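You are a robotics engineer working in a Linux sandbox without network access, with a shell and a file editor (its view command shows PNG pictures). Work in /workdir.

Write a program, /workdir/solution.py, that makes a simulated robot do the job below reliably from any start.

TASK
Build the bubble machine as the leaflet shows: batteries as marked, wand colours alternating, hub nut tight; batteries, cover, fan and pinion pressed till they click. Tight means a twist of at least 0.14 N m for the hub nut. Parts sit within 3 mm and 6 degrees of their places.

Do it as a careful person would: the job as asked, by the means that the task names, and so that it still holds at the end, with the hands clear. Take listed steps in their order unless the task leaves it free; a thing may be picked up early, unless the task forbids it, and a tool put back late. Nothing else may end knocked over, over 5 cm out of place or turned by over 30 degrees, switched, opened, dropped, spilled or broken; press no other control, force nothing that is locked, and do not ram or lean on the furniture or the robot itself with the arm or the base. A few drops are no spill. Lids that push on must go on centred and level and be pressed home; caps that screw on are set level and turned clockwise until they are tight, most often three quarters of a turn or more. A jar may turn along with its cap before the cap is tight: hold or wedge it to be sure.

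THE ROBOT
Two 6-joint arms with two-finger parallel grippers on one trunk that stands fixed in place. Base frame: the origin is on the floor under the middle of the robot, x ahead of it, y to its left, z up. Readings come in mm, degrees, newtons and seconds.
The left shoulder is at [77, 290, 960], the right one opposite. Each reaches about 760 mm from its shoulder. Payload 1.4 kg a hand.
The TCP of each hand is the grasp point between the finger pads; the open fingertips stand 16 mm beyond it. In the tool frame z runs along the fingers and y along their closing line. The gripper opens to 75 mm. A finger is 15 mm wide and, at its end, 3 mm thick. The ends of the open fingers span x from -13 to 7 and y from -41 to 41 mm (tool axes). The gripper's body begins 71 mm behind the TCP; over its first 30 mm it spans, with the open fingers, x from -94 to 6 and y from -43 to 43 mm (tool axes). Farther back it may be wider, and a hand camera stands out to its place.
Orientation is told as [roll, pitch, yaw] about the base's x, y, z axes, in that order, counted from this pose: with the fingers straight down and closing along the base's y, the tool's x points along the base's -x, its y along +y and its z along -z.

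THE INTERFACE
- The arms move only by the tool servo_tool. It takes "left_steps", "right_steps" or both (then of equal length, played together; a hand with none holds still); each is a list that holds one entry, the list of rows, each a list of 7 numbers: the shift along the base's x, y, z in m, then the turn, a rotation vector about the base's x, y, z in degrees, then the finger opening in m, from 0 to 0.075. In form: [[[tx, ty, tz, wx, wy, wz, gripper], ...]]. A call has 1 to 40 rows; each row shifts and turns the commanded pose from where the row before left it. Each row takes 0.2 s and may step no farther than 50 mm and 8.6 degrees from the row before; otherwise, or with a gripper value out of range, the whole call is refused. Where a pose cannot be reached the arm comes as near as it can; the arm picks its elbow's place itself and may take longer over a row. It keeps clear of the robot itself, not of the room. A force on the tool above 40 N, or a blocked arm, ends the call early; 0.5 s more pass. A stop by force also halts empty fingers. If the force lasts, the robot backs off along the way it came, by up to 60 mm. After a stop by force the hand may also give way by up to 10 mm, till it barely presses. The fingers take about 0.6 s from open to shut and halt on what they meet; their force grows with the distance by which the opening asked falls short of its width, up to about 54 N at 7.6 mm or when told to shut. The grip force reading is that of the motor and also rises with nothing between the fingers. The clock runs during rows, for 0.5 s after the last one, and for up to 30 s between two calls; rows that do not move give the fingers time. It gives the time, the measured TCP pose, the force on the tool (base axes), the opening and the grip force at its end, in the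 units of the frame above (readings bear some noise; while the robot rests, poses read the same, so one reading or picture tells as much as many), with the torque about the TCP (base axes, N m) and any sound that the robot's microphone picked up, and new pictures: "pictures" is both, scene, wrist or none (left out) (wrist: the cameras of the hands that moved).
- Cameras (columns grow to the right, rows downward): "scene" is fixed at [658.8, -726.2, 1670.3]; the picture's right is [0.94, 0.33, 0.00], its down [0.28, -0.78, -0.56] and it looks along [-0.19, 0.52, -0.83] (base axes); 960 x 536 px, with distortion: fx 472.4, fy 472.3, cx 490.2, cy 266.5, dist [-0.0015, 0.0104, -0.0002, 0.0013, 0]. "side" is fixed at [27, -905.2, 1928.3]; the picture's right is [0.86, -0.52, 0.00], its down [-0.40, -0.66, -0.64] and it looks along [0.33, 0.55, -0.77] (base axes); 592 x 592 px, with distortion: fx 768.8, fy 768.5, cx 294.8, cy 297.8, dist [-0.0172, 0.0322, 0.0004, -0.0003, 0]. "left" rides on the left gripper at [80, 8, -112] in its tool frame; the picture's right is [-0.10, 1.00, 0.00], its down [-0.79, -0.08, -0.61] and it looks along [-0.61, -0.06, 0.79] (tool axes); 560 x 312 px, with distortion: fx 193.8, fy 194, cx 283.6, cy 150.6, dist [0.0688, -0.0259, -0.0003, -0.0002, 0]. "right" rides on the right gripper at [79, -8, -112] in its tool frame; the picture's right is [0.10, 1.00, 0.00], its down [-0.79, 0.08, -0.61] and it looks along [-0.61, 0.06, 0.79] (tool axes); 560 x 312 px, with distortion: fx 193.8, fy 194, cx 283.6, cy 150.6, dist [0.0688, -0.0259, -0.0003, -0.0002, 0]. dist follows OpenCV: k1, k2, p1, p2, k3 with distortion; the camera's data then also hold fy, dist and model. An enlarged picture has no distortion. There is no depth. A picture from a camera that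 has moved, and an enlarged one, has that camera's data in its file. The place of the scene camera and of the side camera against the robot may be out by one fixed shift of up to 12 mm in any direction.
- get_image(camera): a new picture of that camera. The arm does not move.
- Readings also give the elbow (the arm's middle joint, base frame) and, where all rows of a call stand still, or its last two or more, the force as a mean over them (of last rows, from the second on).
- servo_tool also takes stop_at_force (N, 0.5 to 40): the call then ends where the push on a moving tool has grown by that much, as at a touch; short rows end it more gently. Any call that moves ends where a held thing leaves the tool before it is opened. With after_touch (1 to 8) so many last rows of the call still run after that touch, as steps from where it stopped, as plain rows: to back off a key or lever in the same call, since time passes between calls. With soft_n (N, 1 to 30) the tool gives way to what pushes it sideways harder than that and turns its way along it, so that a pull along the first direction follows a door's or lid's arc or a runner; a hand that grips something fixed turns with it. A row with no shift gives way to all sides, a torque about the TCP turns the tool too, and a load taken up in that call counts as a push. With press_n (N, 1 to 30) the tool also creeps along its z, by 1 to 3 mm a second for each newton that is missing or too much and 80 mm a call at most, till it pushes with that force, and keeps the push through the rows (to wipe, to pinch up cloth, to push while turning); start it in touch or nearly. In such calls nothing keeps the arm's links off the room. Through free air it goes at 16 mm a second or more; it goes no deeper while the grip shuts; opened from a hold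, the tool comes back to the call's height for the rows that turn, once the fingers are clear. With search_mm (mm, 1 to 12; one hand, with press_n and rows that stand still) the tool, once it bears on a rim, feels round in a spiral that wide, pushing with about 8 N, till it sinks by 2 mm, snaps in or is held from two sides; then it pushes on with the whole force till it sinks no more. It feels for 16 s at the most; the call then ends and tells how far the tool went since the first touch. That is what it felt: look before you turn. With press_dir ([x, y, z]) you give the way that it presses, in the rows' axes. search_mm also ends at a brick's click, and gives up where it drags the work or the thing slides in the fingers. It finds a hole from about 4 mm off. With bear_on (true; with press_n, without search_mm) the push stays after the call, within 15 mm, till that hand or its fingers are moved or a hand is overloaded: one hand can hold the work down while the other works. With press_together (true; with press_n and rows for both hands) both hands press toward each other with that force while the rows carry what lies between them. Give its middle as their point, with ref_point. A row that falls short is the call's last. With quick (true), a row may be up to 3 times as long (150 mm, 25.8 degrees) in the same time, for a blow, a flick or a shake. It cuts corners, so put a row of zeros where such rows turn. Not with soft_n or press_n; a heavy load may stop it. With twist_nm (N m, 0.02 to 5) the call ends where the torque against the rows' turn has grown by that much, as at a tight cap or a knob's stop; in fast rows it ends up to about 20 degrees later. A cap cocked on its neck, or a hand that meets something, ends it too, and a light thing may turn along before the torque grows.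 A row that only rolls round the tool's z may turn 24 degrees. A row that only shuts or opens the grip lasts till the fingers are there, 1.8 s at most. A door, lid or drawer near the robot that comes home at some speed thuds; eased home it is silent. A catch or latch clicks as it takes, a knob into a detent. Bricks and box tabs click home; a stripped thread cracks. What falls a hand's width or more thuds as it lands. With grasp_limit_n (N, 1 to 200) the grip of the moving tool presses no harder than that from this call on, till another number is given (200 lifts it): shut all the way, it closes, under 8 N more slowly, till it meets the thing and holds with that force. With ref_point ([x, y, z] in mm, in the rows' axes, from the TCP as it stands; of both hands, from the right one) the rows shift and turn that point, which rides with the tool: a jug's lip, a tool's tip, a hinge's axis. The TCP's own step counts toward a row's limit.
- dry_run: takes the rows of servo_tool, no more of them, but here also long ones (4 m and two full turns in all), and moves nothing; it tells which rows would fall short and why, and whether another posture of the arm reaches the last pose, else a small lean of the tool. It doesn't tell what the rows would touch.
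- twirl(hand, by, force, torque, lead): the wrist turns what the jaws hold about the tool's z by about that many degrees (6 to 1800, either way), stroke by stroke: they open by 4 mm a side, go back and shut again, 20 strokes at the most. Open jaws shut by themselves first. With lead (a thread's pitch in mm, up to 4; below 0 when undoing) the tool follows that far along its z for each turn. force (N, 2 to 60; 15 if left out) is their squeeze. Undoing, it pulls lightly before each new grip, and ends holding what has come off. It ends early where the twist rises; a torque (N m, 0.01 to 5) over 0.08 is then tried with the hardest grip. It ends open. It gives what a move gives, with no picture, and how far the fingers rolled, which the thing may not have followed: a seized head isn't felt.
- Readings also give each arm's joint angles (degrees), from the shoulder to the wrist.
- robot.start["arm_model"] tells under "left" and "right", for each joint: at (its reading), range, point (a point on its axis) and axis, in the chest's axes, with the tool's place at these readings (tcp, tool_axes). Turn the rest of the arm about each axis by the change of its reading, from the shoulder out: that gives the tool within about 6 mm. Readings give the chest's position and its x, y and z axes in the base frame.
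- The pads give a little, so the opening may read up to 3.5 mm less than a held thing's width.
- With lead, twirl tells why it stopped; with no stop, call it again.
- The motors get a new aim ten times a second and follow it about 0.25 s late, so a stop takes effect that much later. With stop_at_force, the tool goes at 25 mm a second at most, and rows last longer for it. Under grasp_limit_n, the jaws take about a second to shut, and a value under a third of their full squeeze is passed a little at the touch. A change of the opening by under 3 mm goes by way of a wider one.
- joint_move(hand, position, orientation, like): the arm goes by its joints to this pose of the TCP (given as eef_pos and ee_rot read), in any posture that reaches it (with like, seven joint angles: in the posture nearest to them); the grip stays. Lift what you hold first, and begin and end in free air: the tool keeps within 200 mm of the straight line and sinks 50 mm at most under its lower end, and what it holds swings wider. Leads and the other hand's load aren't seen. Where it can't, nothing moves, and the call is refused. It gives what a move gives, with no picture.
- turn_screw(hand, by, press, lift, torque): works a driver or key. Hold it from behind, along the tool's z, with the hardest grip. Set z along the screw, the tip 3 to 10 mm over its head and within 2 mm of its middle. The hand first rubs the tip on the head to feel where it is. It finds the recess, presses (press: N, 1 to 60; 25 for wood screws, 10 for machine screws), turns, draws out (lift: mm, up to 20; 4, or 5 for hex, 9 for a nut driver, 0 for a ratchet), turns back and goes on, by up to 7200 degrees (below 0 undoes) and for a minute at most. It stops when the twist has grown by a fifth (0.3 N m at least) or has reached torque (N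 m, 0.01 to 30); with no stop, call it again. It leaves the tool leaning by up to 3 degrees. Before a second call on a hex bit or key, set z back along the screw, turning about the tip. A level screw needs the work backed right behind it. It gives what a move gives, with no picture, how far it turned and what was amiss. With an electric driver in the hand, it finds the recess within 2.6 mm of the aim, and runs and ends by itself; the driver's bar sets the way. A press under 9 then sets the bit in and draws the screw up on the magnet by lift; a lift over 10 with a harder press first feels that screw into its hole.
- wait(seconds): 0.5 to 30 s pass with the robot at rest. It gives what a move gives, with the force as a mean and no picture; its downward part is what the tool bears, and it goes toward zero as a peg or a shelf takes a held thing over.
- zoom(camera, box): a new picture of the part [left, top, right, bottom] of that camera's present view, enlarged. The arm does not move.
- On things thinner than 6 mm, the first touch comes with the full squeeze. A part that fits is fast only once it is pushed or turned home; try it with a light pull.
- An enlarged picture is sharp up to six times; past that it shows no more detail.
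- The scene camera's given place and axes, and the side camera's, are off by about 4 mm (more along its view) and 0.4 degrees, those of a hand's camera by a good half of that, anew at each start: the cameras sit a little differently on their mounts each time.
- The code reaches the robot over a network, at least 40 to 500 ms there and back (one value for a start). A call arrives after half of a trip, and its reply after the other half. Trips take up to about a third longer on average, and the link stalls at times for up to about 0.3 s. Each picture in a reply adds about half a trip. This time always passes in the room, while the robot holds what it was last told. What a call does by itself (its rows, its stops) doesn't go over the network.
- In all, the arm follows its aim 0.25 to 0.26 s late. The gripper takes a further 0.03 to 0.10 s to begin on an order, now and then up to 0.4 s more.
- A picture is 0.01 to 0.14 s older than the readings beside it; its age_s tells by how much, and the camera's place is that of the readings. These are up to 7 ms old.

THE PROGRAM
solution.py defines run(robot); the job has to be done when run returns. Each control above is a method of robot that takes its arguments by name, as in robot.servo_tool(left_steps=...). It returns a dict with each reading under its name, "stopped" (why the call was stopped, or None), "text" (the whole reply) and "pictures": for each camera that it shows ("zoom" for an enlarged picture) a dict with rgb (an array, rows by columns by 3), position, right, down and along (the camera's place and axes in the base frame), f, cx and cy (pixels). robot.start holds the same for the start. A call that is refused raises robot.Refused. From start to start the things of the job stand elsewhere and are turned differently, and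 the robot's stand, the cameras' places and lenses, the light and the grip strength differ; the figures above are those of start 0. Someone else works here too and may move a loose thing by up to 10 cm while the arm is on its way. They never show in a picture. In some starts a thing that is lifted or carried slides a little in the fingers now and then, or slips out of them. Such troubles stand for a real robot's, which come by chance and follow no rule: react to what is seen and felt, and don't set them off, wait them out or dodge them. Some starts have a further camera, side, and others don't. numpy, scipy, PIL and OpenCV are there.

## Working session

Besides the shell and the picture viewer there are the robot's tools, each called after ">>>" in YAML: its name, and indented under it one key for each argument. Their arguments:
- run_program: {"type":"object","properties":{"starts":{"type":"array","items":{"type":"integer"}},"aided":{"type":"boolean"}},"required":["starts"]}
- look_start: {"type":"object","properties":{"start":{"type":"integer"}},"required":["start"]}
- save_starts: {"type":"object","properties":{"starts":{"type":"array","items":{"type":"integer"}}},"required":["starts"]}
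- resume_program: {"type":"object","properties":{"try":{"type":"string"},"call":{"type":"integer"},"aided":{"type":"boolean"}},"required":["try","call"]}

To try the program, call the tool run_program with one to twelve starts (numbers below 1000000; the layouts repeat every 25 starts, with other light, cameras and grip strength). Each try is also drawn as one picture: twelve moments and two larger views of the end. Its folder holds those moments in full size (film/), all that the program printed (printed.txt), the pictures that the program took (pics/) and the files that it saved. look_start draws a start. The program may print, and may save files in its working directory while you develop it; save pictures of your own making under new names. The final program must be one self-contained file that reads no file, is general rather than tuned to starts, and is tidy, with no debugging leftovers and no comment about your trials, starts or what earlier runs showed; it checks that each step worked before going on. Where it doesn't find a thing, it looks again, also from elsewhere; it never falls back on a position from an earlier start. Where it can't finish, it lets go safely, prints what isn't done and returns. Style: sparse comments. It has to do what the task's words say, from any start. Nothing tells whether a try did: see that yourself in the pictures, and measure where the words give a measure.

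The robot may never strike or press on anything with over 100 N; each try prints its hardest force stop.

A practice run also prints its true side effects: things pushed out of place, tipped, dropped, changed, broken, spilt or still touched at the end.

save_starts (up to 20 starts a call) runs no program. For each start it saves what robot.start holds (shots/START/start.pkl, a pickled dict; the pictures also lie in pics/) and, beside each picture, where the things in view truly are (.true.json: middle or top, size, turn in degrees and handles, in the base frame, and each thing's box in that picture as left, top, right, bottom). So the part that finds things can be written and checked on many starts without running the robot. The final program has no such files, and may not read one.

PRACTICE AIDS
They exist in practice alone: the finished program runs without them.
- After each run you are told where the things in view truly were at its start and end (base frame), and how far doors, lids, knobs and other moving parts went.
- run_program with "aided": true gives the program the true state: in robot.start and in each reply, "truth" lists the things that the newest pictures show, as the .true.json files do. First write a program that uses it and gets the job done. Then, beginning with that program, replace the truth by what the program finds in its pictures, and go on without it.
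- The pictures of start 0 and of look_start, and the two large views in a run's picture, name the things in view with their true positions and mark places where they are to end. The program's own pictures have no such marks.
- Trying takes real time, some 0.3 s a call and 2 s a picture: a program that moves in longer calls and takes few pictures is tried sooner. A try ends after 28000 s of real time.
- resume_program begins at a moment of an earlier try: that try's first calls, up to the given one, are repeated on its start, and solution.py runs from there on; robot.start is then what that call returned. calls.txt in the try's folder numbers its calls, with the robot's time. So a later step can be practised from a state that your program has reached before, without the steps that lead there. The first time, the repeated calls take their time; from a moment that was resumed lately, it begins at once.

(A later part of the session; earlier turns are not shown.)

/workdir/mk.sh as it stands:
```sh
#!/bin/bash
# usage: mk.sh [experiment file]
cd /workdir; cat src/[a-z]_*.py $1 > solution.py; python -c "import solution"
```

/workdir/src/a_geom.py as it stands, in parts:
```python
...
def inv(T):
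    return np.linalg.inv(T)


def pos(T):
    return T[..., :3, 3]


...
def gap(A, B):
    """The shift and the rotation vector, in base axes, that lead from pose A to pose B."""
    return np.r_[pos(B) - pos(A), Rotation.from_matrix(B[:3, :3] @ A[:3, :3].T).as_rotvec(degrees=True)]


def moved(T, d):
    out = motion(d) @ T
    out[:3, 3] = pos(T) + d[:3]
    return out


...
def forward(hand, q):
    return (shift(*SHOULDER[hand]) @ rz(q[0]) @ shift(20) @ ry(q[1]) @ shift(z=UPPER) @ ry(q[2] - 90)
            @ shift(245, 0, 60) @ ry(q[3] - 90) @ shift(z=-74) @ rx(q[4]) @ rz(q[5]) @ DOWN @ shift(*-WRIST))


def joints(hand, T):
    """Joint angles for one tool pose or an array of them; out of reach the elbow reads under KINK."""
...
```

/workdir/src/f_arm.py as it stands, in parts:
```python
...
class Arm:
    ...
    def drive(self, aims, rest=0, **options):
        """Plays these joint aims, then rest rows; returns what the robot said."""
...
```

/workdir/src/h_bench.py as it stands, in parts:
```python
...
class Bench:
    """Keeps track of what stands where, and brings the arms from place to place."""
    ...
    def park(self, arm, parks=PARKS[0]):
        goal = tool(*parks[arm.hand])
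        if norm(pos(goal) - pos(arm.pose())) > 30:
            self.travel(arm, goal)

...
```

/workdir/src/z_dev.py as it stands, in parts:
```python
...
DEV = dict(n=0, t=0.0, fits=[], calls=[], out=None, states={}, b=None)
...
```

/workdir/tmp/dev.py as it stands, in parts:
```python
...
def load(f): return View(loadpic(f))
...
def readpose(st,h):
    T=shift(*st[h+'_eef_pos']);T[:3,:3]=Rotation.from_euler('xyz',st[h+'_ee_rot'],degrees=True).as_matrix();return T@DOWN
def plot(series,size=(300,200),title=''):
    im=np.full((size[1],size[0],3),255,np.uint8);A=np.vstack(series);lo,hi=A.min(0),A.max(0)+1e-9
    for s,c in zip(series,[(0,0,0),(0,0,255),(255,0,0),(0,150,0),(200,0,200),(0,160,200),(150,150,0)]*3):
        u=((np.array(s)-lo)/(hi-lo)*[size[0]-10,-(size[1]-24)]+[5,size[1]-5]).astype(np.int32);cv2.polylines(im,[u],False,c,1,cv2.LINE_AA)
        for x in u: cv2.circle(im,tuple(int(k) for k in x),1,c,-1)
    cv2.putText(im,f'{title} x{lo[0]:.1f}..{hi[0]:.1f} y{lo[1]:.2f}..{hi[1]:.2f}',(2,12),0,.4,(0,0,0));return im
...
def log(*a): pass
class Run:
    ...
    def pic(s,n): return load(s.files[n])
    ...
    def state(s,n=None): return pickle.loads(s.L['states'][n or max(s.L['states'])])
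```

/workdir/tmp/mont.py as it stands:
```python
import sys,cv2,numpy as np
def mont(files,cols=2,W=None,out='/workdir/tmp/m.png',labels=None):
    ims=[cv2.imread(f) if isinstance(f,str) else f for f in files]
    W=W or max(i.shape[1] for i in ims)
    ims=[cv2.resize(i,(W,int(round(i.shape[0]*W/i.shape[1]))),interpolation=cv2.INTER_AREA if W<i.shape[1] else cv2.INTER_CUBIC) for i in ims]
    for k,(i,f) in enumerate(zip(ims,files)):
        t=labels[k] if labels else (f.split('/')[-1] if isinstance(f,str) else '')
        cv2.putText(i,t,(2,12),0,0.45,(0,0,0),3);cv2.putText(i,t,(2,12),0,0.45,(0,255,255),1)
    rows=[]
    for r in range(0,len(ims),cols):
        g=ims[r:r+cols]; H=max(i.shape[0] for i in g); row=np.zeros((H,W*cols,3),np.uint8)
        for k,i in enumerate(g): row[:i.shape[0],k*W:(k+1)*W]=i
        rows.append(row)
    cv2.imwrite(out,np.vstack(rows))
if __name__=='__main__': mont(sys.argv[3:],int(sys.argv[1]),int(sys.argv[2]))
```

```bash
cd /workdir/tmp && cat >> dev.py <<'E'
def jointlog(R,h):
    """per servo call: n, list of commanded joints per row, motors after, reply"""
    n=int(R.dir.split('start')[1]); st=R.L.get('start') or pickle.load(open(f'/workdir/shots/{n}/start.pkl','rb'))
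    T=readpose(st,h); out=[]
    for k,name,a,r in R.L['calls']:
        if name=='servo_tool' and h+'_steps' in a:
            Q=[]
            for row in a[h+'_steps'][0]:
                T=moved(T,np.r_[np.array(row[:3])*1000,row[3:6]]); Q.append(joints(h,T))
            out.append((k,np.array(Q),joints(h,readpose(r,h)),r))
            if r['stopped']: T=readpose(r,h)
    return out
E
python - <<'E'
from dev import *
for n,h in ((0,'left'),(1,'left')):
    R=Run(f'010_start{n}'); J=jointlog(R,h)
    for a,b in zip(J,J[1:]):
        if b[0]>76: break
        f=lambda v:' '.join(f'{x:6.2f}' for x in np.clip(v,-9.99,9.99))
        print(b[0],len(b[1]),'dcmd',f(b[1][-1]-a[1][-1]),'| dq',f(b[2]-a[2]),'| e',f(b[1][-1]-b[2]))
    print()
E
```

```text
30 22 dcmd  -9.99   9.99  -9.99  -9.99  -0.85   6.19 | dq  -9.99   9.99  -9.99  -9.99  -1.45   5.84 | e  -0.38   0.65  -0.37  -0.62   0.37   0.12
34 2 dcmd  -0.16   0.05  -0.13   0.41   0.29  -0.02 | dq  -0.34   0.12  -0.09  -0.14   0.42   0.14 | e  -0.20   0.59  -0.41  -0.07   0.24  -0.04
38 11 dcmd  -7.72   9.99  -9.99  -3.63   9.84   9.99 | dq  -7.67   9.99  -9.99  -3.63   9.66   9.99 | e  -0.25   0.92  -0.45  -0.07   0.42   0.27
41 17 dcmd   9.93   9.99  -9.99   9.99  -9.99  -9.99 | dq   9.40   9.99  -9.99   9.99  -9.99  -9.99 | e   0.28   0.92  -0.77   0.46  -0.60  -0.25
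44 11 dcmd  -4.23  -9.99   9.99  -9.99   5.85   9.99 | dq  -3.66  -9.99   9.99  -9.99   4.80   9.99 | e  -0.29  -0.82   0.45  -0.34   0.45   0.20
47 27 dcmd   9.99  -2.36   9.99   9.99   9.99   9.99 | dq   9.99  -3.97   9.99   9.99   9.99   9.99 | e   0.10   0.80   0.14  -0.22   0.29   0.07
50 4 dcmd  -0.16   2.65   2.06  -5.19  -0.24  -0.10 | dq  -0.28   2.85   1.94  -5.15   0.02   0.08 | e   0.22   0.59   0.26  -0.25   0.03  -0.10
52 3 dcmd  -0.22   2.15   0.61  -3.03   0.01  -0.74 | dq  -0.01   2.03   0.87  -3.31   0.02  -0.49 | e   0.00   0.72   0.00   0.04   0.02  -0.36
54 2 dcmd  -0.46  -1.48  -0.08   0.45   0.01   0.31 | dq  -0.27  -0.01  -0.12   0.61  -0.02  -0.01 | e  -0.19  -0.76   0.04  -0.12   0.05  -0.04
56 2 dcmd   0.63   0.12  -1.00   0.52  -0.03  -0.04 | dq   0.19  -0.01  -0.56   0.29   0.01   0.03 | e   0.25  -0.62  -0.40   0.11   0.01  -0.11
58 2 dcmd   0.05  -0.07   0.80  -0.65   0.04   0.07 | dq   0.08   0.03  -0.05  -0.15   0.01   0.07 | e   0.22  -0.72   0.45  -0.38   0.04  -0.11
59 2 dcmd   0.00   0.00   0.00   0.00   0.00   0.00 | dq   0.01  -0.06   0.15  -0.24   0.01   0.14 | e   0.21  -0.66   0.31  -0.14   0.03  -0.26
60 40 dcmd  -6.89   9.99  -9.99   9.99  -9.99  -9.99 | dq  -6.45   9.99  -9.99   9.99  -9.99  -9.99 | e  -0.23  -0.05  -0.75   0.34  -0.30  -0.25
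61 1 dcmd   0.00   0.00   0.00   0.00   0.00   0.00 | dq  -0.08   0.09  -0.20   0.17   0.08  -0.03 | e  -0.15  -0.13  -0.56   0.18  -0.38  -0.22
66 4 dcmd  -0.18   0.94   2.38  -2.10   0.22  -0.16 | dq  -0.05   0.26   0.82  -1.35  -0.08   0.01 | e  -0.28   0.55   1.00  -0.57  -0.09  -0.39
69 3 dcmd  -0.06  -1.05   1.10  -0.68   0.03  -0.02 | dq  -0.05  -0.28   2.88  -1.80   0.01  -0.03 | e  -0.29  -0.22  -0.77   0.55  -0.06  -0.38
71 3 dcmd   0.18  -0.19  -0.70   0.50  -0.01  -0.03 | dq   0.01   0.18  -1.39   1.09   0.08  -0.17 | e  -0.11  -0.58  -0.09  -0.04  -0.15  -0.24
73 2 dcmd   0.32   1.29  -0.48   0.30  -0.01  -0.18 | dq   0.22  -0.09   0.77  -0.70  -0.10  -0.11 | e  -0.00   0.80  -1.34   0.96  -0.06  -0.31
75 2 dcmd   0.25  -1.73   0.70  -0.90   0.02   0.03 | dq   0.07   0.11  -0.77   0.48   0.10   0.07 | e   0.18  -1.03   0.14  -0.42  -0.15  -0.36
76 4 dcmd  -0.36   0.47   1.21  -0.95   0.13   0.29 | dq  -0.14  -0.22   0.47  -0.61  -0.03   0.02 | e  -0.04  -0.33   0.88  -0.76   0.02  -0.09

2 6 dcmd   8.40  -7.93   6.44  -8.58   0.05  -3.89 | dq   8.66  -8.08   6.33  -8.31  -0.03  -3.91 | e   0.29  -0.57   0.65  -0.76  -0.31  -0.40
25 21 dcmd  -9.99   9.99  -9.99  -9.99  -0.85   6.15 | dq  -9.99   9.99  -9.99  -9.99  -1.24   5.63 | e  -0.26   0.69  -0.63  -0.43   0.08   0.12
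29 2 dcmd  -0.28   0.35  -0.07   0.96   0.28   0.17 | dq  -0.22   0.61  -0.55   0.54   0.10  -0.08 | e  -0.32   0.44  -0.15  -0.01   0.26   0.37
33 10 dcmd  -5.29   9.99  -9.99  -7.70   9.32   9.99 | dq  -5.27   9.99  -9.99  -7.17   9.16   9.99 | e  -0.34   0.50  -0.30  -0.54   0.41   0.51
36 17 dcmd   9.99   5.73  -9.99   9.99  -9.99  -9.99 | dq   9.64   5.44  -9.99   9.43  -9.99  -9.99 | e   0.31   0.79  -0.81   0.50  -0.62  -0.59
39 11 dcmd  -3.85  -9.99   9.99  -9.99   4.82   9.99 | dq  -3.42  -9.99   9.99  -9.99   4.24   9.99 | e  -0.12  -0.96   0.72  -0.79  -0.04   0.36
42 18 dcmd   3.15   8.18  -4.27   9.99  -8.09  -9.99 | dq   2.87   6.38  -3.74   9.99  -7.82  -9.99 | e   0.16   0.84   0.18  -0.31  -0.30  -0.30
45 4 dcmd  -0.60   2.14   1.79  -3.65   0.24   0.21 | dq  -0.40   2.03   2.20  -4.16   0.08  -0.11 | e  -0.03   0.95  -0.23   0.20  -0.14   0.01
47 4 dcmd  -0.30   2.55  -0.54  -2.40   0.04   0.71 | dq  -0.19   2.99  -0.60  -1.73  -0.01   0.57 | e  -0.14   0.51  -0.18  -0.47  -0.10   0.15
49 2 dcmd   0.75  -2.01   0.56  -0.01   0.01  -0.40 | dq   0.30  -0.28   0.02  -0.18   0.01  -0.03 | e   0.30  -1.21   0.37  -0.30  -0.10  -0.22
51 2 dcmd   0.19  -0.42   0.53  -0.14   0.04  -0.78 | dq   0.18  -1.06   0.59  -0.39  -0.01  -0.72 | e   0.32  -0.57   0.31  -0.06  -0.04  -0.27
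53 2 dcmd  -0.67   1.69   0.31  -0.35  -0.02   0.12 | dq  -0.35   0.42   0.46  -0.43  -0.01  -0.02 | e   0.00   0.71   0.16   0.03  -0.06  -0.13
54 2 dcmd   0.00   0.00   0.00   0.00   0.00   0.00 | dq   0.04   0.26   0.12  -0.00   0.03  -0.10 | e  -0.04   0.45   0.05   0.03  -0.09  -0.03
55 15 dcmd   4.42   9.99  -9.99   9.99   0.64   4.53 | dq   4.21   9.99  -9.99   9.99   0.38   4.36 | e   0.17   0.93   0.63  -0.31   0.17   0.14
60 5 dcmd   0.35  -0.52   3.94  -3.55  -1.16  -0.33 | dq   0.27  -0.02   4.08  -3.32  -0.34  -0.09 | e   0.25   0.43   0.49  -0.53  -0.65  -0.10
63 3 dcmd  -0.80   0.10  -0.72   0.86   0.43   0.84 | dq  -0.27   0.03  -0.02   0.04  -0.04   0.15 | e  -0.29   0.50  -0.21   0.28  -0.18   0.58
65 3 dcmd  -0.25   0.19  -0.61   0.27   0.00   0.44 | dq  -0.16   0.06  -0.25   0.38   0.00   0.22 | e  -0.38   0.63  -0.57   0.17  -0.18   0.80
67 3 dcmd  -0.05   0.05  -0.12   0.00  -0.01   0.30 | dq  -0.26   0.09  -0.29   0.32   0.04   0.63 | e  -0.17   0.59  -0.40  -0.15  -0.23   0.47
69 3 dcmd   0.38   0.16  -0.39  -0.10   0.08  -0.52 | dq   0.27   0.38  -0.87   0.02  -0.05  -0.09 | e  -0.05   0.37   0.08  -0.27  -0.10   0.03
70 4 dcmd   0.38   0.39   1.29  -1.57  -0.09   0.04 | dq   0.03  -0.03   0.68  -0.74   0.06   0.09 | e   0.29   0.79   0.70  -1.09  -0.25  -0.02
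71 4 dcmd  -0.38   0.28   0.15   0.79  -0.15   0.08 | dq  -0.15   0.05  -0.07  -0.03  -0.09  -0.04 | e   0.06   1.02   0.91  -0.28  -0.31   0.10
72 4 dcmd   0.01   1.89   0.90  -0.04  -0.39  -0.04 | dq   0.06  -0.03   0.62  -0.51  -0.05   0.03 | e   0.01   2.94   1.19   0.20  -0.66   0.03
73 4 dcmd   0.01   1.80   1.58  -0.56  -0.35   0.02 | dq  -0.07   0.41   0.17  -0.44   0.03  -0.05 | e   0.09   4.33   2.60   0.08  -1.03   0.10
74 4 dcmd   0.01   2.24   1.12  -0.52  -0.29  -0.06 | dq   0.17   0.28   0.63  -1.01  -0.06  -0.74 | e  -0.07   6.28   3.08   0.56  -1.26   0.78
75 4 dcmd   0.01   2.12   1.58  -0.93  -0.39  -0.73 | dq  -0.07   0.15   0.55  -0.48  -0.02   0.03 | e   0.01   8.26   4.12   0.12  -1.63   0.02
76 4 dcmd   0.01   1.95   1.46  -0.65  -0.32   0.00 | dq   0.20   0.32  -0.06  -0.48   0.72  -0.17 | e  -0.19   9.88   5.64  -0.06  -2.67   0.19
```

```bash
cd /workdir/tmp && python - <<'E'
from dev import *
n,h=0,'left'
R=Run(f'010_start{n}'); J=jointlog(R,h); s=R.state(); tm=s['arms'][0]['told_mount']
f=lambda v:' '.join(f'{x:7.2f}' for x in v)
D={j[0]:j for j in J}
for k,name,a,r in R.L['calls']:
    if not 60<k<78: continue
    if k in D:
        for q in D[k][1]: print(k,'  row',f(q),f(pos(forward(h,q))))
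        print(k,' meas',f(D[k][2]),f(pos(forward(h,D[k][2]))),r['t'])
    elif name!='servo_tool' and a['camera']==h:
        q=joints(h,R.pic(k).T@inv(tm)); print(k,'  pic',f(q),f(pos(forward(h,q))),list(r))
E
cat ../exp/e4.py
```

```text
61   row  -28.40   68.17   35.34   68.84  -13.97  -59.62  522.72   46.08  813.92
61  meas  -28.25   68.31   35.90   68.66  -13.59  -59.39  522.00   49.20  810.20 109.5
63   pic  -27.97   68.25   36.10   68.68  -13.74  -59.70  522.55   51.48  809.82 ['stopped', 'text', '2.82 times; it has an f, cx and cy of its own']
64   pic  -27.97   68.25   36.10   68.68  -13.74  -59.70  522.55   51.48  809.82 ['stopped', 'text', 'taken']
66   row  -28.46   68.91   36.53   68.02  -13.75  -59.77  519.70   47.89  802.11
66   row  -28.54   69.04   37.14   67.37  -13.75  -59.77  519.07   47.38  798.27
66   row  -28.57   69.11   37.72   66.74  -13.75  -59.77  518.83   47.15  795.10
66   row  -28.57   69.11   37.72   66.74  -13.75  -59.77  518.83   47.15  795.10
66  meas  -28.30   68.56   36.72   67.31  -13.66  -59.38  523.00   47.90  804.40 119.0
67   pic  -28.04   68.50   36.96   67.31  -13.71  -59.73  523.55   50.24  803.87 ['stopped', 'text', '2.92 times; it has an f, cx and cy of its own']
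69   row  -28.59   68.09   38.17   66.51  -13.72  -59.80  520.44   46.16  802.10
69   row  -28.64   68.06   38.82   66.07  -13.72  -59.80  519.40   46.30  799.44
69   row  -28.64   68.06   38.82   66.07  -13.72  -59.80  519.40   46.30  799.44
69  meas  -28.35   68.28   39.60   65.51  -13.66  -59.42  518.90   49.60  794.10 122.0
70   pic  -28.08   68.23   39.81   65.52  -13.72  -59.75  519.47   52.00  793.60 ['stopped', 'text', '3.18 times; it has an f, cx and cy of its own']
71   row  -28.34   67.91   38.65   66.29  -13.74  -59.82  520.88   48.49  801.54
71   row  -28.45   67.88   38.12   66.56  -13.73  -59.82  521.58   47.01  804.22
71   row  -28.45   67.88   38.12   66.56  -13.73  -59.82  521.58   47.01  804.22
71  meas  -28.34   68.46   38.20   66.60  -13.58  -59.59  520.20   49.30  798.70 124.3
72   pic  -28.04   68.40   38.35   66.67  -13.73  -59.94  520.87   51.70  798.51 ['stopped', 'text', '3.09 times; it has an f, cx and cy of its own']
73   row  -28.13   69.17   37.63   66.86  -13.74  -60.01  520.73   50.89  794.97
73   row  -28.13   69.17   37.63   66.86  -13.74  -60.01  520.73   50.89  794.97
73  meas  -28.12   68.37   38.98   65.90  -13.68  -59.70  520.90   50.90  796.10 126.3
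74   pic  -27.92   68.25   39.33   65.77  -13.71  -59.91  521.24   52.87  795.52 ['stopped', 'text', '3.12 times; it has an f, cx and cy of its own']
75   row  -27.88   67.44   38.34   65.96  -13.72  -59.98  526.68   50.41  807.16
75   row  -27.88   67.44   38.34   65.96  -13.72  -59.98  526.68   50.41  807.16
75  meas  -28.05   68.47   38.20   66.38  -13.58  -59.62  522.30   51.20  798.60 128.4
76   row  -28.13   67.97   38.50   66.04  -13.59  -59.69  523.31   49.83  801.72
76   row  -28.18   67.94   39.04   65.52  -13.59  -59.69  523.01   49.48  799.65
76   row  -28.23   67.91   39.55   65.01  -13.59  -59.69  522.71   49.12  797.58
76   row  -28.23   67.91   39.55   65.01  -13.59  -59.69  522.71   49.12  797.58
76  meas  -28.19   68.25   38.67   65.77  -13.60  -59.60  522.60   49.50  798.50 130.1
77   row  -28.08   69.78   39.13   65.90  -13.55  -59.67  516.92   53.90  783.06
77   row  -28.08   69.78   39.13   65.90  -13.55  -59.67  516.92   53.90  783.06
77   row  -28.08   69.78   39.13   65.90  -13.55  -59.67  516.92   53.90  783.06
77   row  -28.08   69.78   39.13   65.90  -13.55  -59.67  516.92   53.90  783.06
77  meas  -28.12   68.91   38.85   65.94  -13.60  -59.61  519.90   51.70  791.90 131.9
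def zoomat(b,cam,c,P,mm):
    u=proj(c,P)[0]; H,W=c['rgb'].shape[:2]; d=(np.array(P)-c['position'])@c['along']
    hh=max(H/12,mm/2*c['f']/d); hw=hh*W/H
    x=int(np.clip(u[0]-hw,0,W-2*hw)); y=int(np.clip(u[1]-hh,0,H-2*hh))
    return b.call('zoom',camera=cam,box=[x,y,int(x+2*hw),int(y+2*hh)],tag=(cam,list(P)))
def run(robot):
    b=Bot(robot); rng=np.random.default_rng(0)
    B=np.array([532,-56]) if robot.start['left_eef_pos'][2]>980 else np.array([511,-133])
    try:
        b.go('right',[230,-460,980],ori(-40,0))
        for h in ('left','right'):
            n=0;last=None
            while n<22:
                p=np.array([rng.uniform(300,600),B[1]+(1 if h=='left' else -1)*rng.uniform(0,260)+30,rng.uniform(875,930)])
                az=np.degrees(np.arctan2(B[1]+30-p[1],B[0]+60-p[0]));yaw=az+rng.uniform(-35,35);lean=rng.uniform(-15,30)
                R=ori(yaw,lean,rng.uniform(-8,8));p0,Ra=b.cmd[h];w=Rot.from_matrix(R@Ra.T).as_rotvec()
                qs=[ik(h,p0+(p-p0)*t,Rot.from_rotvec(w*t).as_matrix()@Ra) for t in np.linspace(.05,1,20)]
                if any(q is None for q in qs): continue
                b.go(h,p,R,pictures='wrist',tag='cal');n+=1
            p=np.array([B[0]-70,B[1]+(110 if h=='left' else -50),885]);R=ori(-30 if h=='left' else 25,22)
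            b.go(h,[330,SH[h][1]*.7,930],ori(0,15));r=b.go(h,p,R,pictures='wrist',tag='small')
            for d in [(0,3,0)]*3+[(0,-3,0)]*3+[(3,0,0)]*2+[(-3,0,0)]*2+[(0,0,-4)]*2+[(0,0,4)]*2:
                r=b.go(h,b.cmd[h][0]+d,pictures='wrist',tag='small')
            P,Q=b.pose(h);c=r['pictures'][h]
            for y in (-39,39): zoomat(b,h,c,P+Q@[0,y,10],10)
            for g in (30,0):
                r=b.go(h,g=g,still=2,pictures='wrist',tag='small');zoomat(b,h,r['pictures'][h],P+Q@[0,0,10],10);b.show(h)
            if h=='right':
                b.go(h,[400,-330,930],ori(5,0,0));b.go(h,R=ori(30,0,-50));b.show(h);P,Q=b.pose(h)
                zoomat(b,'scene',robot.start['pictures']['scene'],P+Q@[0,0,-70],10)
                zoomat(b,'scene',robot.start['pictures']['scene'],P+Q@[0,0,-140],400)
            b.go(h,[230,460 if h=='left' else -460,980],ori(40 if h=='left' else -40,0),g=75)
    finally: b.save()
```

```bash
cd /workdir/tmp && cat ../exp/e5.py; python - <<'E'
from dev import *
def canon(h,q):
    s=1 if h=='right' else -1
    return np.array([s*q[0],q[1],q[3],q[4],-s*(q[5]-90),-s*q[6]])
f=lambda v:' '.join(f'{x:6.2f}' for x in v)
n,h=0,'left'
R=Run(f'010_start{n}')
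for k,name,a,r in R.L['calls']:
    if name=='servo_tool': last=r
    elif a['camera']==h and k>44:
        T=readpose(last,h);F=forward(h,canon(h,last[h+'_joint angles']));C=R.pic(k).T
        print(k,last[h+'_width'],f(pos(inv(T)@C)),'|',f(pos(inv(F)@C)),'|',f(gap(np.eye(4),inv(F)@T)),last['chest position'])
L=[e for e in pickle.load(open('../runs/006_start0/log.pkl','rb')) if e['tag']=='small' and 'left_steps' in e['args']]
for e in L:
    C=np.eye(4);C[:3,3],C[:3,:3]=e['cmd'][h];T=readpose(e['st'],h);print(f(pos(C)),'|',f(pos(T)),'|',f(joints(h,C)-joints(h,T)))
E
```

```text
def run(robot):
    b=Bot(robot); rng=np.random.default_rng(0); t0=time.time()
    try:
        h='right';b.go('left',[230,460,980],ori(40,0))
        p=np.array([520,-150,880.]);R=ori(15,20);q0=ik(h,p,R)
        b.go(h,p+[0,0,30],R);b.go(h,p,R,tag='start')
        q=q0.copy();k=np.array([.08,.2,.2,.12,.08,.08])
        for s in [1]*10+[-1]*20+[1]*15:
            q=q+s*k;b.go(h,*fk(h,q),still=0,tag='all')
        b.call('wait',seconds=3,tag='wait')
        for j in (0,4,3):
            for s in [-1]*12+[1]*12:
                q[j]+=s*k[j];b.go(h,*fk(h,q),still=0,tag='j%d'%j)
        for i in range(12):
            d=np.r_[rng.uniform(-1.5,1.5,2),0];st=30 if i<6 else 3
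            b.go(h,p+[0,-12,25],R,still=0,tag='back');b.go(h,p+d,R,still=0,step=st,tag='re');b.call('wait',seconds=1,tag='rew')
    finally: b.save(); print(t0,time.time())
45 74.9  79.23   9.00 -110.83 |  79.11   9.21 -110.86 |   0.01  -0.03   0.05   0.07   0.06   0.07 [0.0, 0.1, 960.0]
46 74.9  79.31   8.94 -110.87 |  79.18   9.16 -110.90 |   0.01  -0.03   0.05   0.07   0.06   0.07 [0.0, 0.1, 960.0]
48 74.9  78.73   6.70 -111.12 |  78.51   7.01 -110.90 |  -0.18   0.33   0.25  -0.01   0.02  -0.00 [0.0, 0.1, 960.0]
49 74.9  78.76   6.70 -111.02 |  78.54   7.01 -110.80 |  -0.18   0.33   0.25  -0.01   0.02  -0.00 [0.0, 0.1, 960.0]
51 24.0  78.09   6.64 -110.69 |  78.31   6.81 -110.49 |   0.22   0.22   0.19  -0.03  -0.00   0.00 [0.0, 0.1, 960.0]
53 24.0  78.73   6.59 -111.00 |  78.90   7.20 -110.95 |   0.15   0.50   0.02  -0.01  -0.02   0.09 [0.0, 0.1, 960.0]
55 24.0  78.66   6.86 -111.02 |  78.74   6.99 -110.84 |   0.08   0.33   0.19  -0.10   0.00  -0.01 [0.0, 0.1, 960.0]
57 24.0  78.60   6.51 -111.14 |  78.70   6.70 -110.87 |   0.10   0.17   0.26  -0.02  -0.01   0.04 [0.0, 0.1, 960.0]
63 13.1  80.50   9.33 -111.51 |  80.12   8.84 -111.42 |  -0.29  -0.65   0.15   0.06   0.04   0.03 [0.0, 0.1, 960.0]
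64 13.1  80.50   9.33 -111.51 |  80.12   8.84 -111.42 |  -0.29  -0.65   0.15   0.06   0.04   0.03 [0.0, 0.1, 960.0]
67 13.1  80.32   9.14 -111.50 |  80.29   9.18 -111.18 |  -0.15   0.02   0.24   0.03  -0.06  -0.02 [0.0, 0.1, 960.0]
70 13.1  80.41   9.15 -111.50 |  80.70   9.29 -111.67 |   0.18   0.17  -0.25   0.01  -0.06  -0.03 [0.0, 0.1, 960.0]
72 13.1  80.49   9.26 -111.70 |  80.09   9.31 -111.53 |  -0.40   0.06   0.17  -0.03  -0.00   0.04 [0.0, 0.1, 960.0]
74 13.1  80.01   8.75 -111.34 |  80.50   9.14 -111.34 |   0.40   0.27  -0.08   0.05  -0.05   0.02 [0.0, 0.1, 960.0]
462.00  54.00 885.00 | 461.70  59.60 887.40 |  -0.60   1.13  -1.33   0.50   0.09   0.00
462.00  57.00 885.00 | 462.00  60.10 887.80 |  -0.32   0.78  -0.67   0.19  -0.04  -0.07
462.00  60.00 885.00 | 463.10  61.70 887.70 |  -0.25   0.39  -0.06  -0.03   0.01   0.05
462.00  63.00 885.00 | 462.70  63.00 886.80 |  -0.04   0.13   0.17  -0.10  -0.02  -0.05
462.00  60.00 885.00 | 462.30  62.20 886.50 |  -0.26   0.46  -0.43   0.17   0.10   0.24
462.00  57.00 885.00 | 461.70  60.90 886.40 |  -0.41   0.78  -0.97   0.40   0.19   0.48
462.00  54.00 885.00 | 462.50  58.60 886.70 |  -0.57   0.82  -0.99   0.48   0.31   0.53
465.00  54.00 885.00 | 465.50  57.60 886.50 |  -0.49   0.79  -1.01   0.63   0.34   0.36
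468.00  54.00 885.00 | 468.00  56.40 886.90 |  -0.29   0.86  -1.06   0.71   0.16   0.18
465.00  54.00 885.00 | 467.60  55.80 886.90 |  -0.40   0.26  -0.08   0.33   0.24   0.37
462.00  54.00 885.00 | 463.20  58.00 881.70 |  -0.56  -0.28  -0.22   0.11   0.31   0.51
462.00  54.00 881.00 | 463.20  57.30 879.20 |  -0.48  -0.11  -0.19   0.11   0.28   0.44
462.00  54.00 877.00 | 463.40  57.10 877.50 |  -0.50   0.13  -0.09  -0.03   0.39   0.47
462.00  54.00 881.00 | 462.90  57.40 877.70 |  -0.51  -0.12  -0.54   0.46   0.39   0.47
462.00  54.00 885.00 | 461.10  58.00 877.40 |  -0.46  -0.27  -1.21   0.89   0.38   0.42
462.00  54.00 885.00 | 461.10  57.70 877.70 |  -0.39  -0.29  -1.11   0.80   0.29   0.45
462.00  54.00 885.00 | 461.20  57.60 877.90 |  -0.38  -0.22  -1.19   0.92   0.29   0.45
```

```bash
cd /workdir && cat > exp/e9.py <<'E'
def experiment(robot):
    b=Bench(robot); rng=np.random.default_rng(1); a=b.arms[0]; out=[]
    b.park(b.arms[1])
    far=robot.start['left_eef_pos'][2]>980
    q0=np.array([-20,55,37,75,-10,-30.]) if far else np.array([-20,35,85,45,-10,-30.])
    def do(q,n,rest,tag):
        a.drive(list(np.linspace(a.aim,q,n+1)[1:]),rest); out.append((tag,n,rest,a.aim.copy(),a.motors.copy(),DEV['t']))
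    do(q0,20,1,'go')
    for n,rest in ((1,0),(5,0)):
        for i in range(36):
            q=a.aim+np.clip(rng.normal(size=6)*[.5,1.3,1.3,1,.5,.5]-.15*(a.aim-q0),-3,3)
            do(q,n,rest,'step')
            if i%2: do(q,1,0,'still'); do(q,1,0,'still')
    for s in [1]*20+[-1]*25: do(a.aim+s*np.array([.1,.2,.2,-.2,.1,.1]),1,0,'ramp')
    pickle.dump(out,open('o.pkl','wb'))
E
./mk.sh exp/e9.py
```

```text
(no output)
```

>>> run_program:
  starts: [0,18]

```text
start 0: the program ran to its end; ended at 257 s after 191 calls; force stops 0; side effects: none; picture: runs/011_start0/film.png
truly, at the start (base frame, mm): fan motor middle [538.0, 308.0, 757.0], turned 26.0 degrees; gear motor middle [400.0, 407.0, 758.0], turned -33.0 degrees; fan duct middle [698.0, 410.0, 765.0], turned 31.0 degrees; small gear middle [353.0, 261.0, 749.0], turned -116.0 degrees; large gear middle [658.0, 140.0, 753.0], turned 170.0 degrees; wick holder middle [657.0, -325.0, 755.0], turned -137.0 degrees; foam wick middle [632.0, -85.0, 763.0], turned -7.0 degrees; wand hub middle [535.0, -542.0, 745.0], turned 106.0 degrees; yellow bubble wand middle [352.0, -217.0, 748.0], turned 166.0 degrees; pink bubble wand middle [464.0, -425.0, 748.0], turned -90.0 degrees; yellow bubble wand middle [546.0, -245.0, 748.0], turned 48.0 degrees; pink bubble wand middle [373.0, -486.0, 748.0], turned -25.0 degrees; yellow bubble wand middle [454.0, -323.0, 748.0], turned 82.0 degrees; pink bubble wand middle [710.0, -434.0, 748.0], turned -80.0 degrees; battery middle [455.0, 203.0, 747.0], turned -90.0 degrees; battery middle [373.0, 176.0, 747.0], turned -111.0 degrees
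truly, at the end (base frame, mm): fan motor middle [538.0, 308.0, 757.0], turned 26.0 degrees; gear motor middle [400.0, 407.0, 758.0], turned -33.0 degrees; fan duct middle [698.0, 410.0, 765.0], turned 31.0 degrees; small gear middle [353.0, 261.0, 749.0], turned -116.0 degrees; large gear middle [658.0, 140.0, 753.0], turned 170.0 degrees; wick holder middle [657.0, -325.0, 755.0], turned -137.0 degrees; foam wick middle [632.0, -85.0, 763.0], turned -7.0 degrees; wand hub middle [535.0, -542.0, 745.0], turned 106.0 degrees; yellow bubble wand middle [352.0, -217.0, 748.0], turned 166.0 degrees; pink bubble wand middle [464.0, -425.0, 748.0], turned -90.0 degrees; yellow bubble wand middle [546.0, -245.0, 748.0], turned 48.0 degrees; pink bubble wand middle [373.0, -486.0, 748.0], turned -25.0 degrees; yellow bubble wand middle [454.0, -323.0, 748.0], turned 82.0 degrees; pink bubble wand middle [710.0, -434.0, 748.0], turned -80.0 degrees; battery middle [455.0, 203.0, 747.0], turned -90.0 degrees; battery middle [373.0, 176.0, 747.0], turned -111.0 degrees
calls 191 sim 256 wall 202 cpu 1

start 18: the program ran to its end; ended at 200 s after 191 calls; force stops 0; side effects: none; picture: runs/011_start18/film.png
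truly, at the start (base frame, mm): fan motor middle [340.0, 289.0, 757.0], turned -110.0 degrees; gear motor middle [358.0, -70.0, 758.0], turned -85.0 degrees; fan duct middle [451.0, 230.0, 765.0], turned 174.0 degrees; small gear middle [521.0, 347.0, 749.0], turned -59.0 degrees; large gear middle [359.0, 218.0, 753.0], turned 56.0 degrees; wick holder middle [540.0, -298.0, 755.0], turned -62.0 degrees; foam wick middle [535.0, -550.0, 763.0], turned 42.0 degrees; wand hub middle [772.0, -461.0, 745.0], turned 167.0 degrees; yellow bubble wand middle [377.0, -547.0, 748.0], turned -87.0 degrees; pink bubble wand middle [444.0, -396.0, 748.0], turned -36.0 degrees; yellow bubble wand middle [386.0, -303.0, 748.0], turned -93.0 degrees; pink bubble wand middle [605.0, -498.0, 748.0], turned 60.0 degrees; yellow bubble wand middle [366.0, -473.0, 748.0], turned 165.0 degrees; pink bubble wand middle [543.0, -398.0, 748.0], turned 58.0 degrees; battery middle [394.0, 21.0, 747.0], turned -104.0 degrees; battery middle [328.0, 53.0, 747.0], turned -55.0 degrees
truly, at the end (base frame, mm): fan motor middle [340.0, 289.0, 757.0], turned -110.0 degrees; gear motor middle [358.0, -70.0, 758.0], turned -85.0 degrees; fan duct middle [451.0, 230.0, 765.0], turned 174.0 degrees; small gear middle [521.0, 347.0, 749.0], turned -59.0 degrees; large gear middle [359.0, 218.0, 753.0], turned 56.0 degrees; wick holder middle [540.0, -298.0, 755.0], turned -62.0 degrees; foam wick middle [535.0, -550.0, 763.0], turned 42.0 degrees; wand hub middle [772.0, -461.0, 745.0], turned 167.0 degrees; yellow bubble wand middle [377.0, -547.0, 748.0], turned -87.0 degrees; pink bubble wand middle [444.0, -396.0, 748.0], turned -36.0 degrees; yellow bubble wand middle [386.0, -303.0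, 748.0], turned -93.0 degrees; pink bubble wand middle [605.0, -498.0, 748.0], turned 60.0 degrees; yellow bubble wand middle [366.0, -473.0, 748.0], turned 165.0 degrees; pink bubble wand middle [543.0, -398.0, 748.0], turned 58.0 degrees; battery middle [394.0, 21.0, 747.0], turned -104.0 degrees; battery middle [328.0, 53.0, 747.0], turned -55.0 degrees
calls 191 sim 200 wall 169 cpu 1
```

```bash
cd /workdir/tmp && python - <<'E'
from dev import *
ims=[]
for j in (0,1,2,3,4):
  for n in (0,18):
    o=pickle.load(open(f'../runs/011_start{n}/o.pkl','rb'))
    A=np.array([x[3] for x in o]);M=np.array([x[4] for x in o]);k=np.arange(len(o))
    ims.append(plot([np.c_[k,A[:,j]],np.c_[k,M[:,j]]],(900,230),f's{n} J{j+1}'))
mont(ims,2)
E
```

```text
(no output)
```

View /workdir/tmp/m.png

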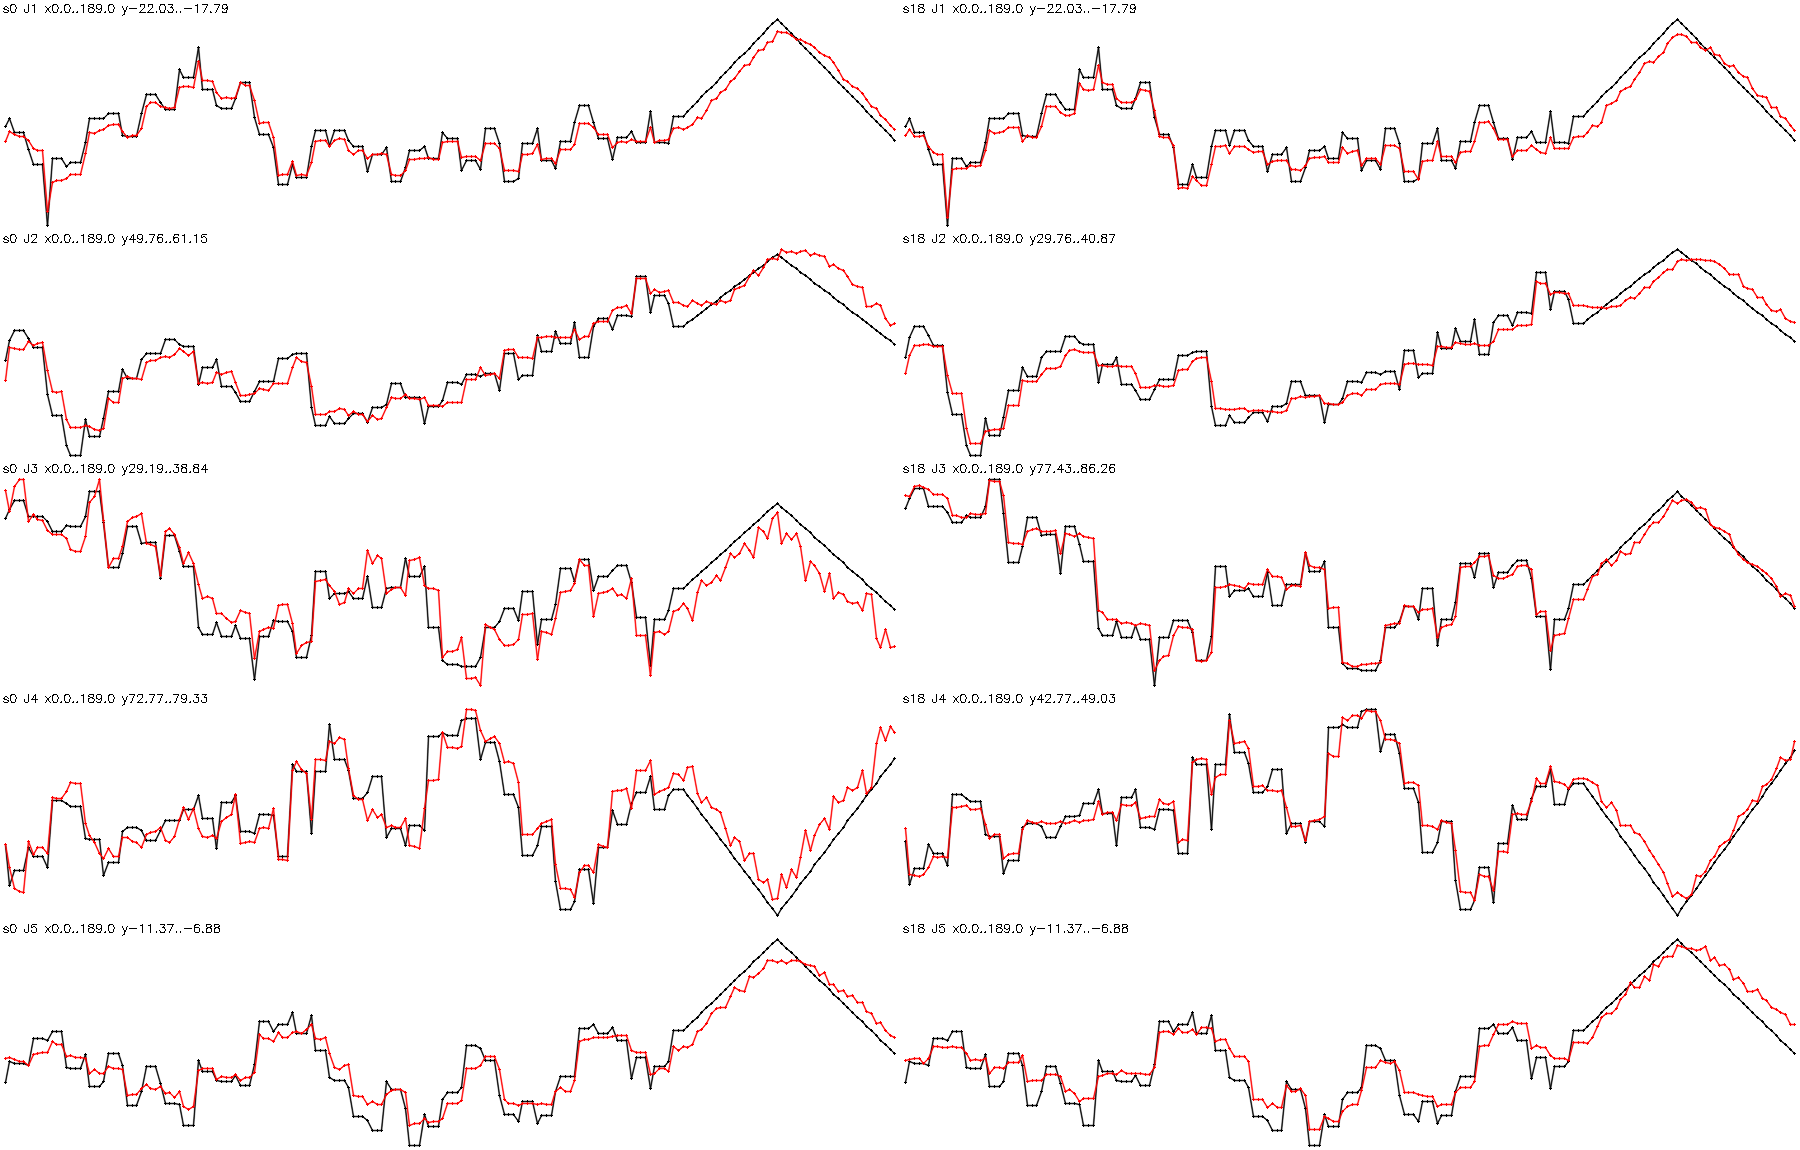

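```bash
cd /workdir/tmp && cat >> dev.py <<'E'
def canon(h,q):
    s=1 if h=='right' else -1
    return np.array([s*q[0],q[1],q[3],q[4],-s*(q[5]-90),-s*q[6]])
ff=lambda v:' '.join(f'{x:6.2f}' for x in v)
E
python - <<'E'
from dev import *
ims=[];h='left';D={}
for n in (0,18):
    R=Run(f'011_start{n}');J=jointlog(R,h)
    A=np.array([x[1][-1] for x in J]);M=np.array([canon(h,x[3][h+'_joint angles']) for x in J]);D[n]=A,M
    g=np.array([gap(forward(h,m),readpose(x[3],h)) for m,x in zip(M,J)]);print(g.mean(0),g.std(0))
    print(J[5][3]['left_elbow'],J[5][3]['left_joint angles'],J[5][3]['left_eef_pos'])
for j in (1,2,3):
  for n in (0,18):
    A,M=D[n];k=np.arange(len(A))
    ims.append(plot([np.c_[k,A[:,j]],np.c_[k,M[:,j]]],(900,230),f's{n} J{j+1}'))
for js in ((1,2,3),(0,4,5)):
  for n in (0,18):
    A,M=D[n];ims.append(plot([np.c_[k,(A-M)[:,j]] for j in js],(900,260),f's{n} e{js}'))
mont(ims,2)
E
```

```text
[ 0.01 -0.   -0.02  0.    0.    0.01] [0.21 0.28 0.3  0.04 0.06 0.05]
[284.0, 216.9, 1108.1] [20.3, 56.0, 0.0, 36.9, 75.0, 80.4, -29.7] [526.4, 120.8, 911.0]
[-0.02  0.02  0.01  0.01  0.    0.  ] [0.25 0.26 0.29 0.04 0.06 0.05]
[223.0, 239.1, 1174.0] [20.4, 35.7, 0.0, 85.9, 44.2, 80.5, -29.8] [467.2, 142.2, 853.5]
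```

View /workdir/tmp/m.png

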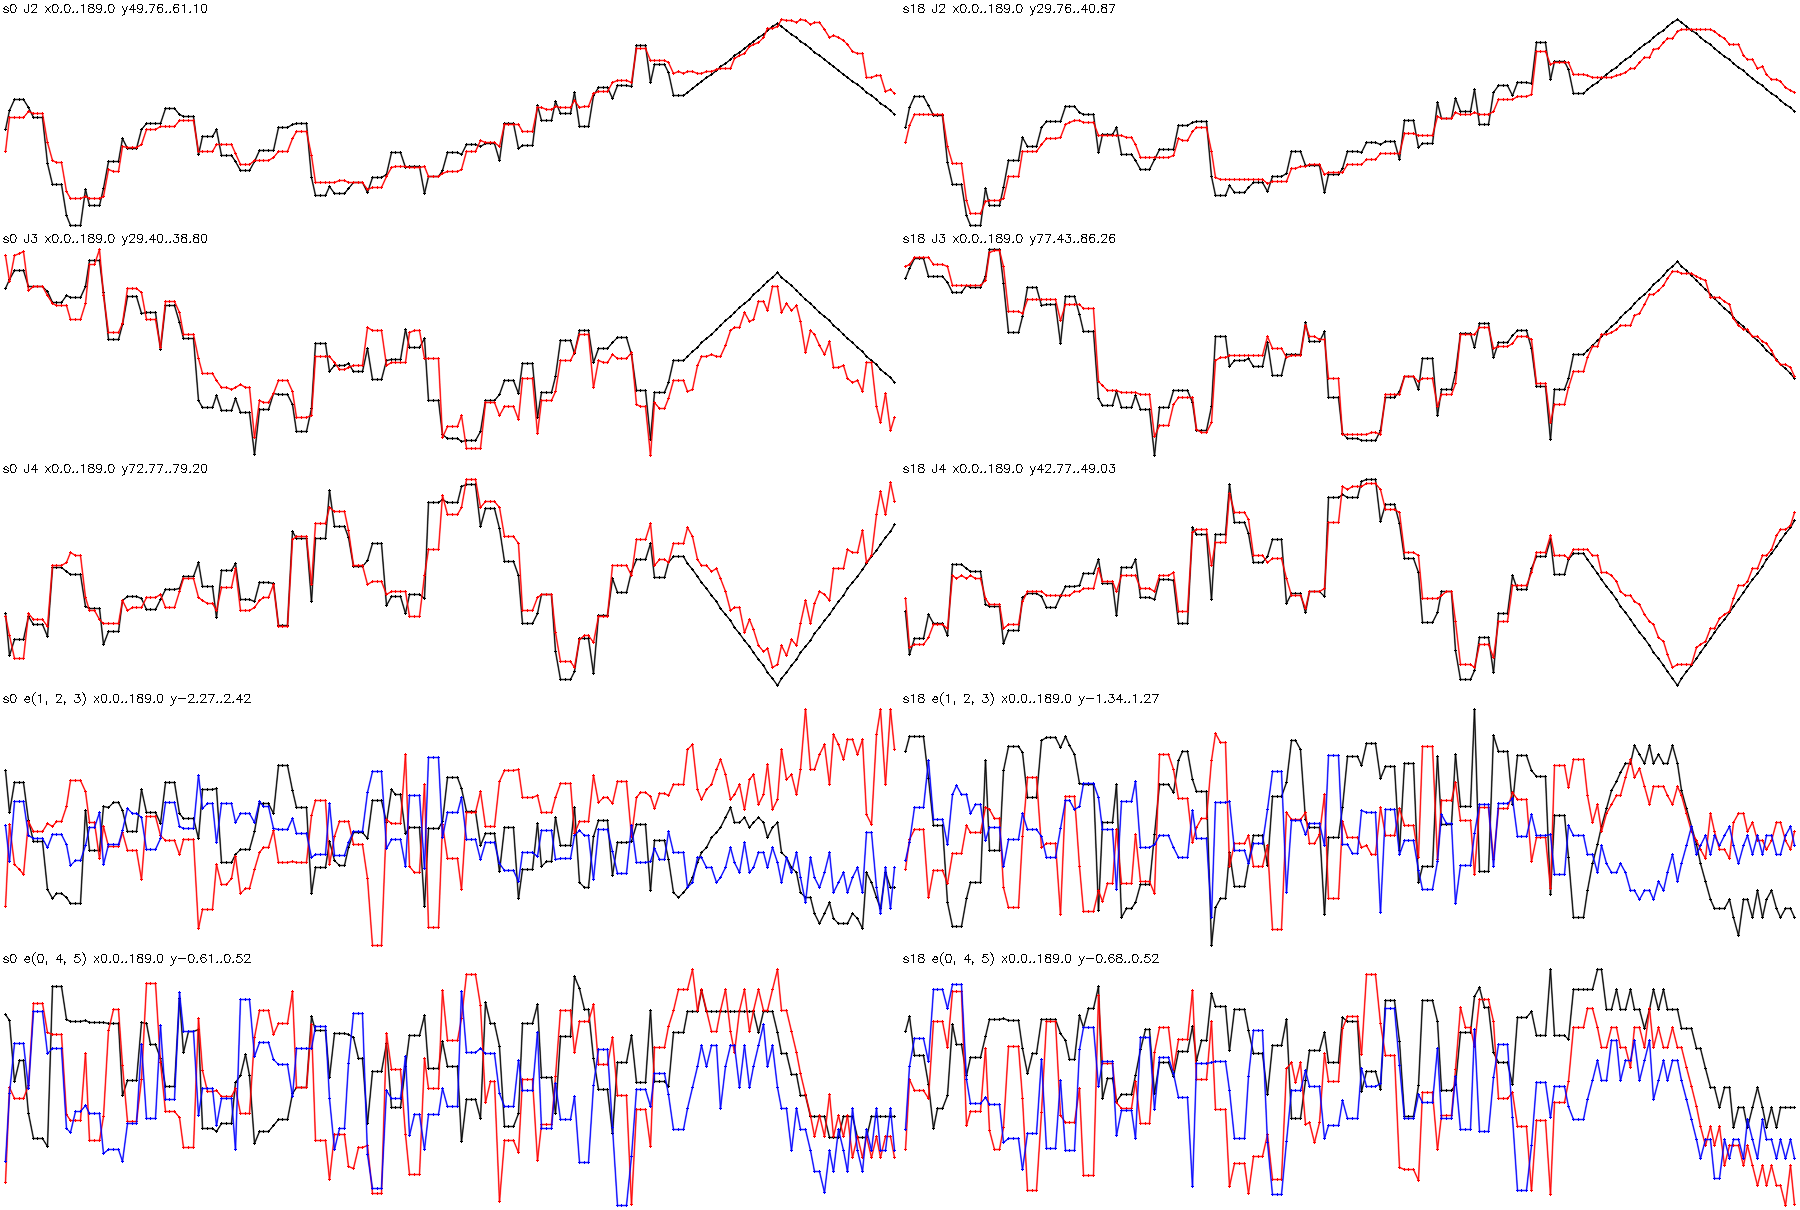

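```bash
cd /workdir && cat > exp/e10.py <<'E'
def experiment(robot):
    b=Bench(robot); a=b.arms[0]
    q0=np.array([0,60,27,70,0,0.])
    a.drive(list(np.linspace(a.aim,q0,21)[1:]),3)
    def do(rows):
        r=robot.servo_tool(left_steps=[[[x/1000,y/1000,z/1000,0,w,0,.075] for x,y,z,w in rows]]); return r['left_joint angles'][3]
    print('+0.1',[do([(.1,0,0,0)]) for i in range(16)])
    print('-0.1',[do([(-.1,0,0,0)]) for i in range(16)])
    print('0',[do([(0,0,0,0)]) for i in range(5)])
    print('0.001',[do([(.001,0,0,0)]) for i in range(8)])
    print('there+back',[do([(0,1,0,0),(0,-1,0,0)]) for i in range(10)])
    print('y1',[do([(0,(-1)**i,0,0)]) for i in range(12)])
    print('y1+still',[do([(0,(-1)**i,0,0),(0,0,0,0),(0,0,0,0)]) for i in range(10)])
    print('20x0.04',[do([(-.04,0,0,0)]*20) for i in range(5)])
E
./mk.sh exp/e10.py
```

```text
(no output)
```

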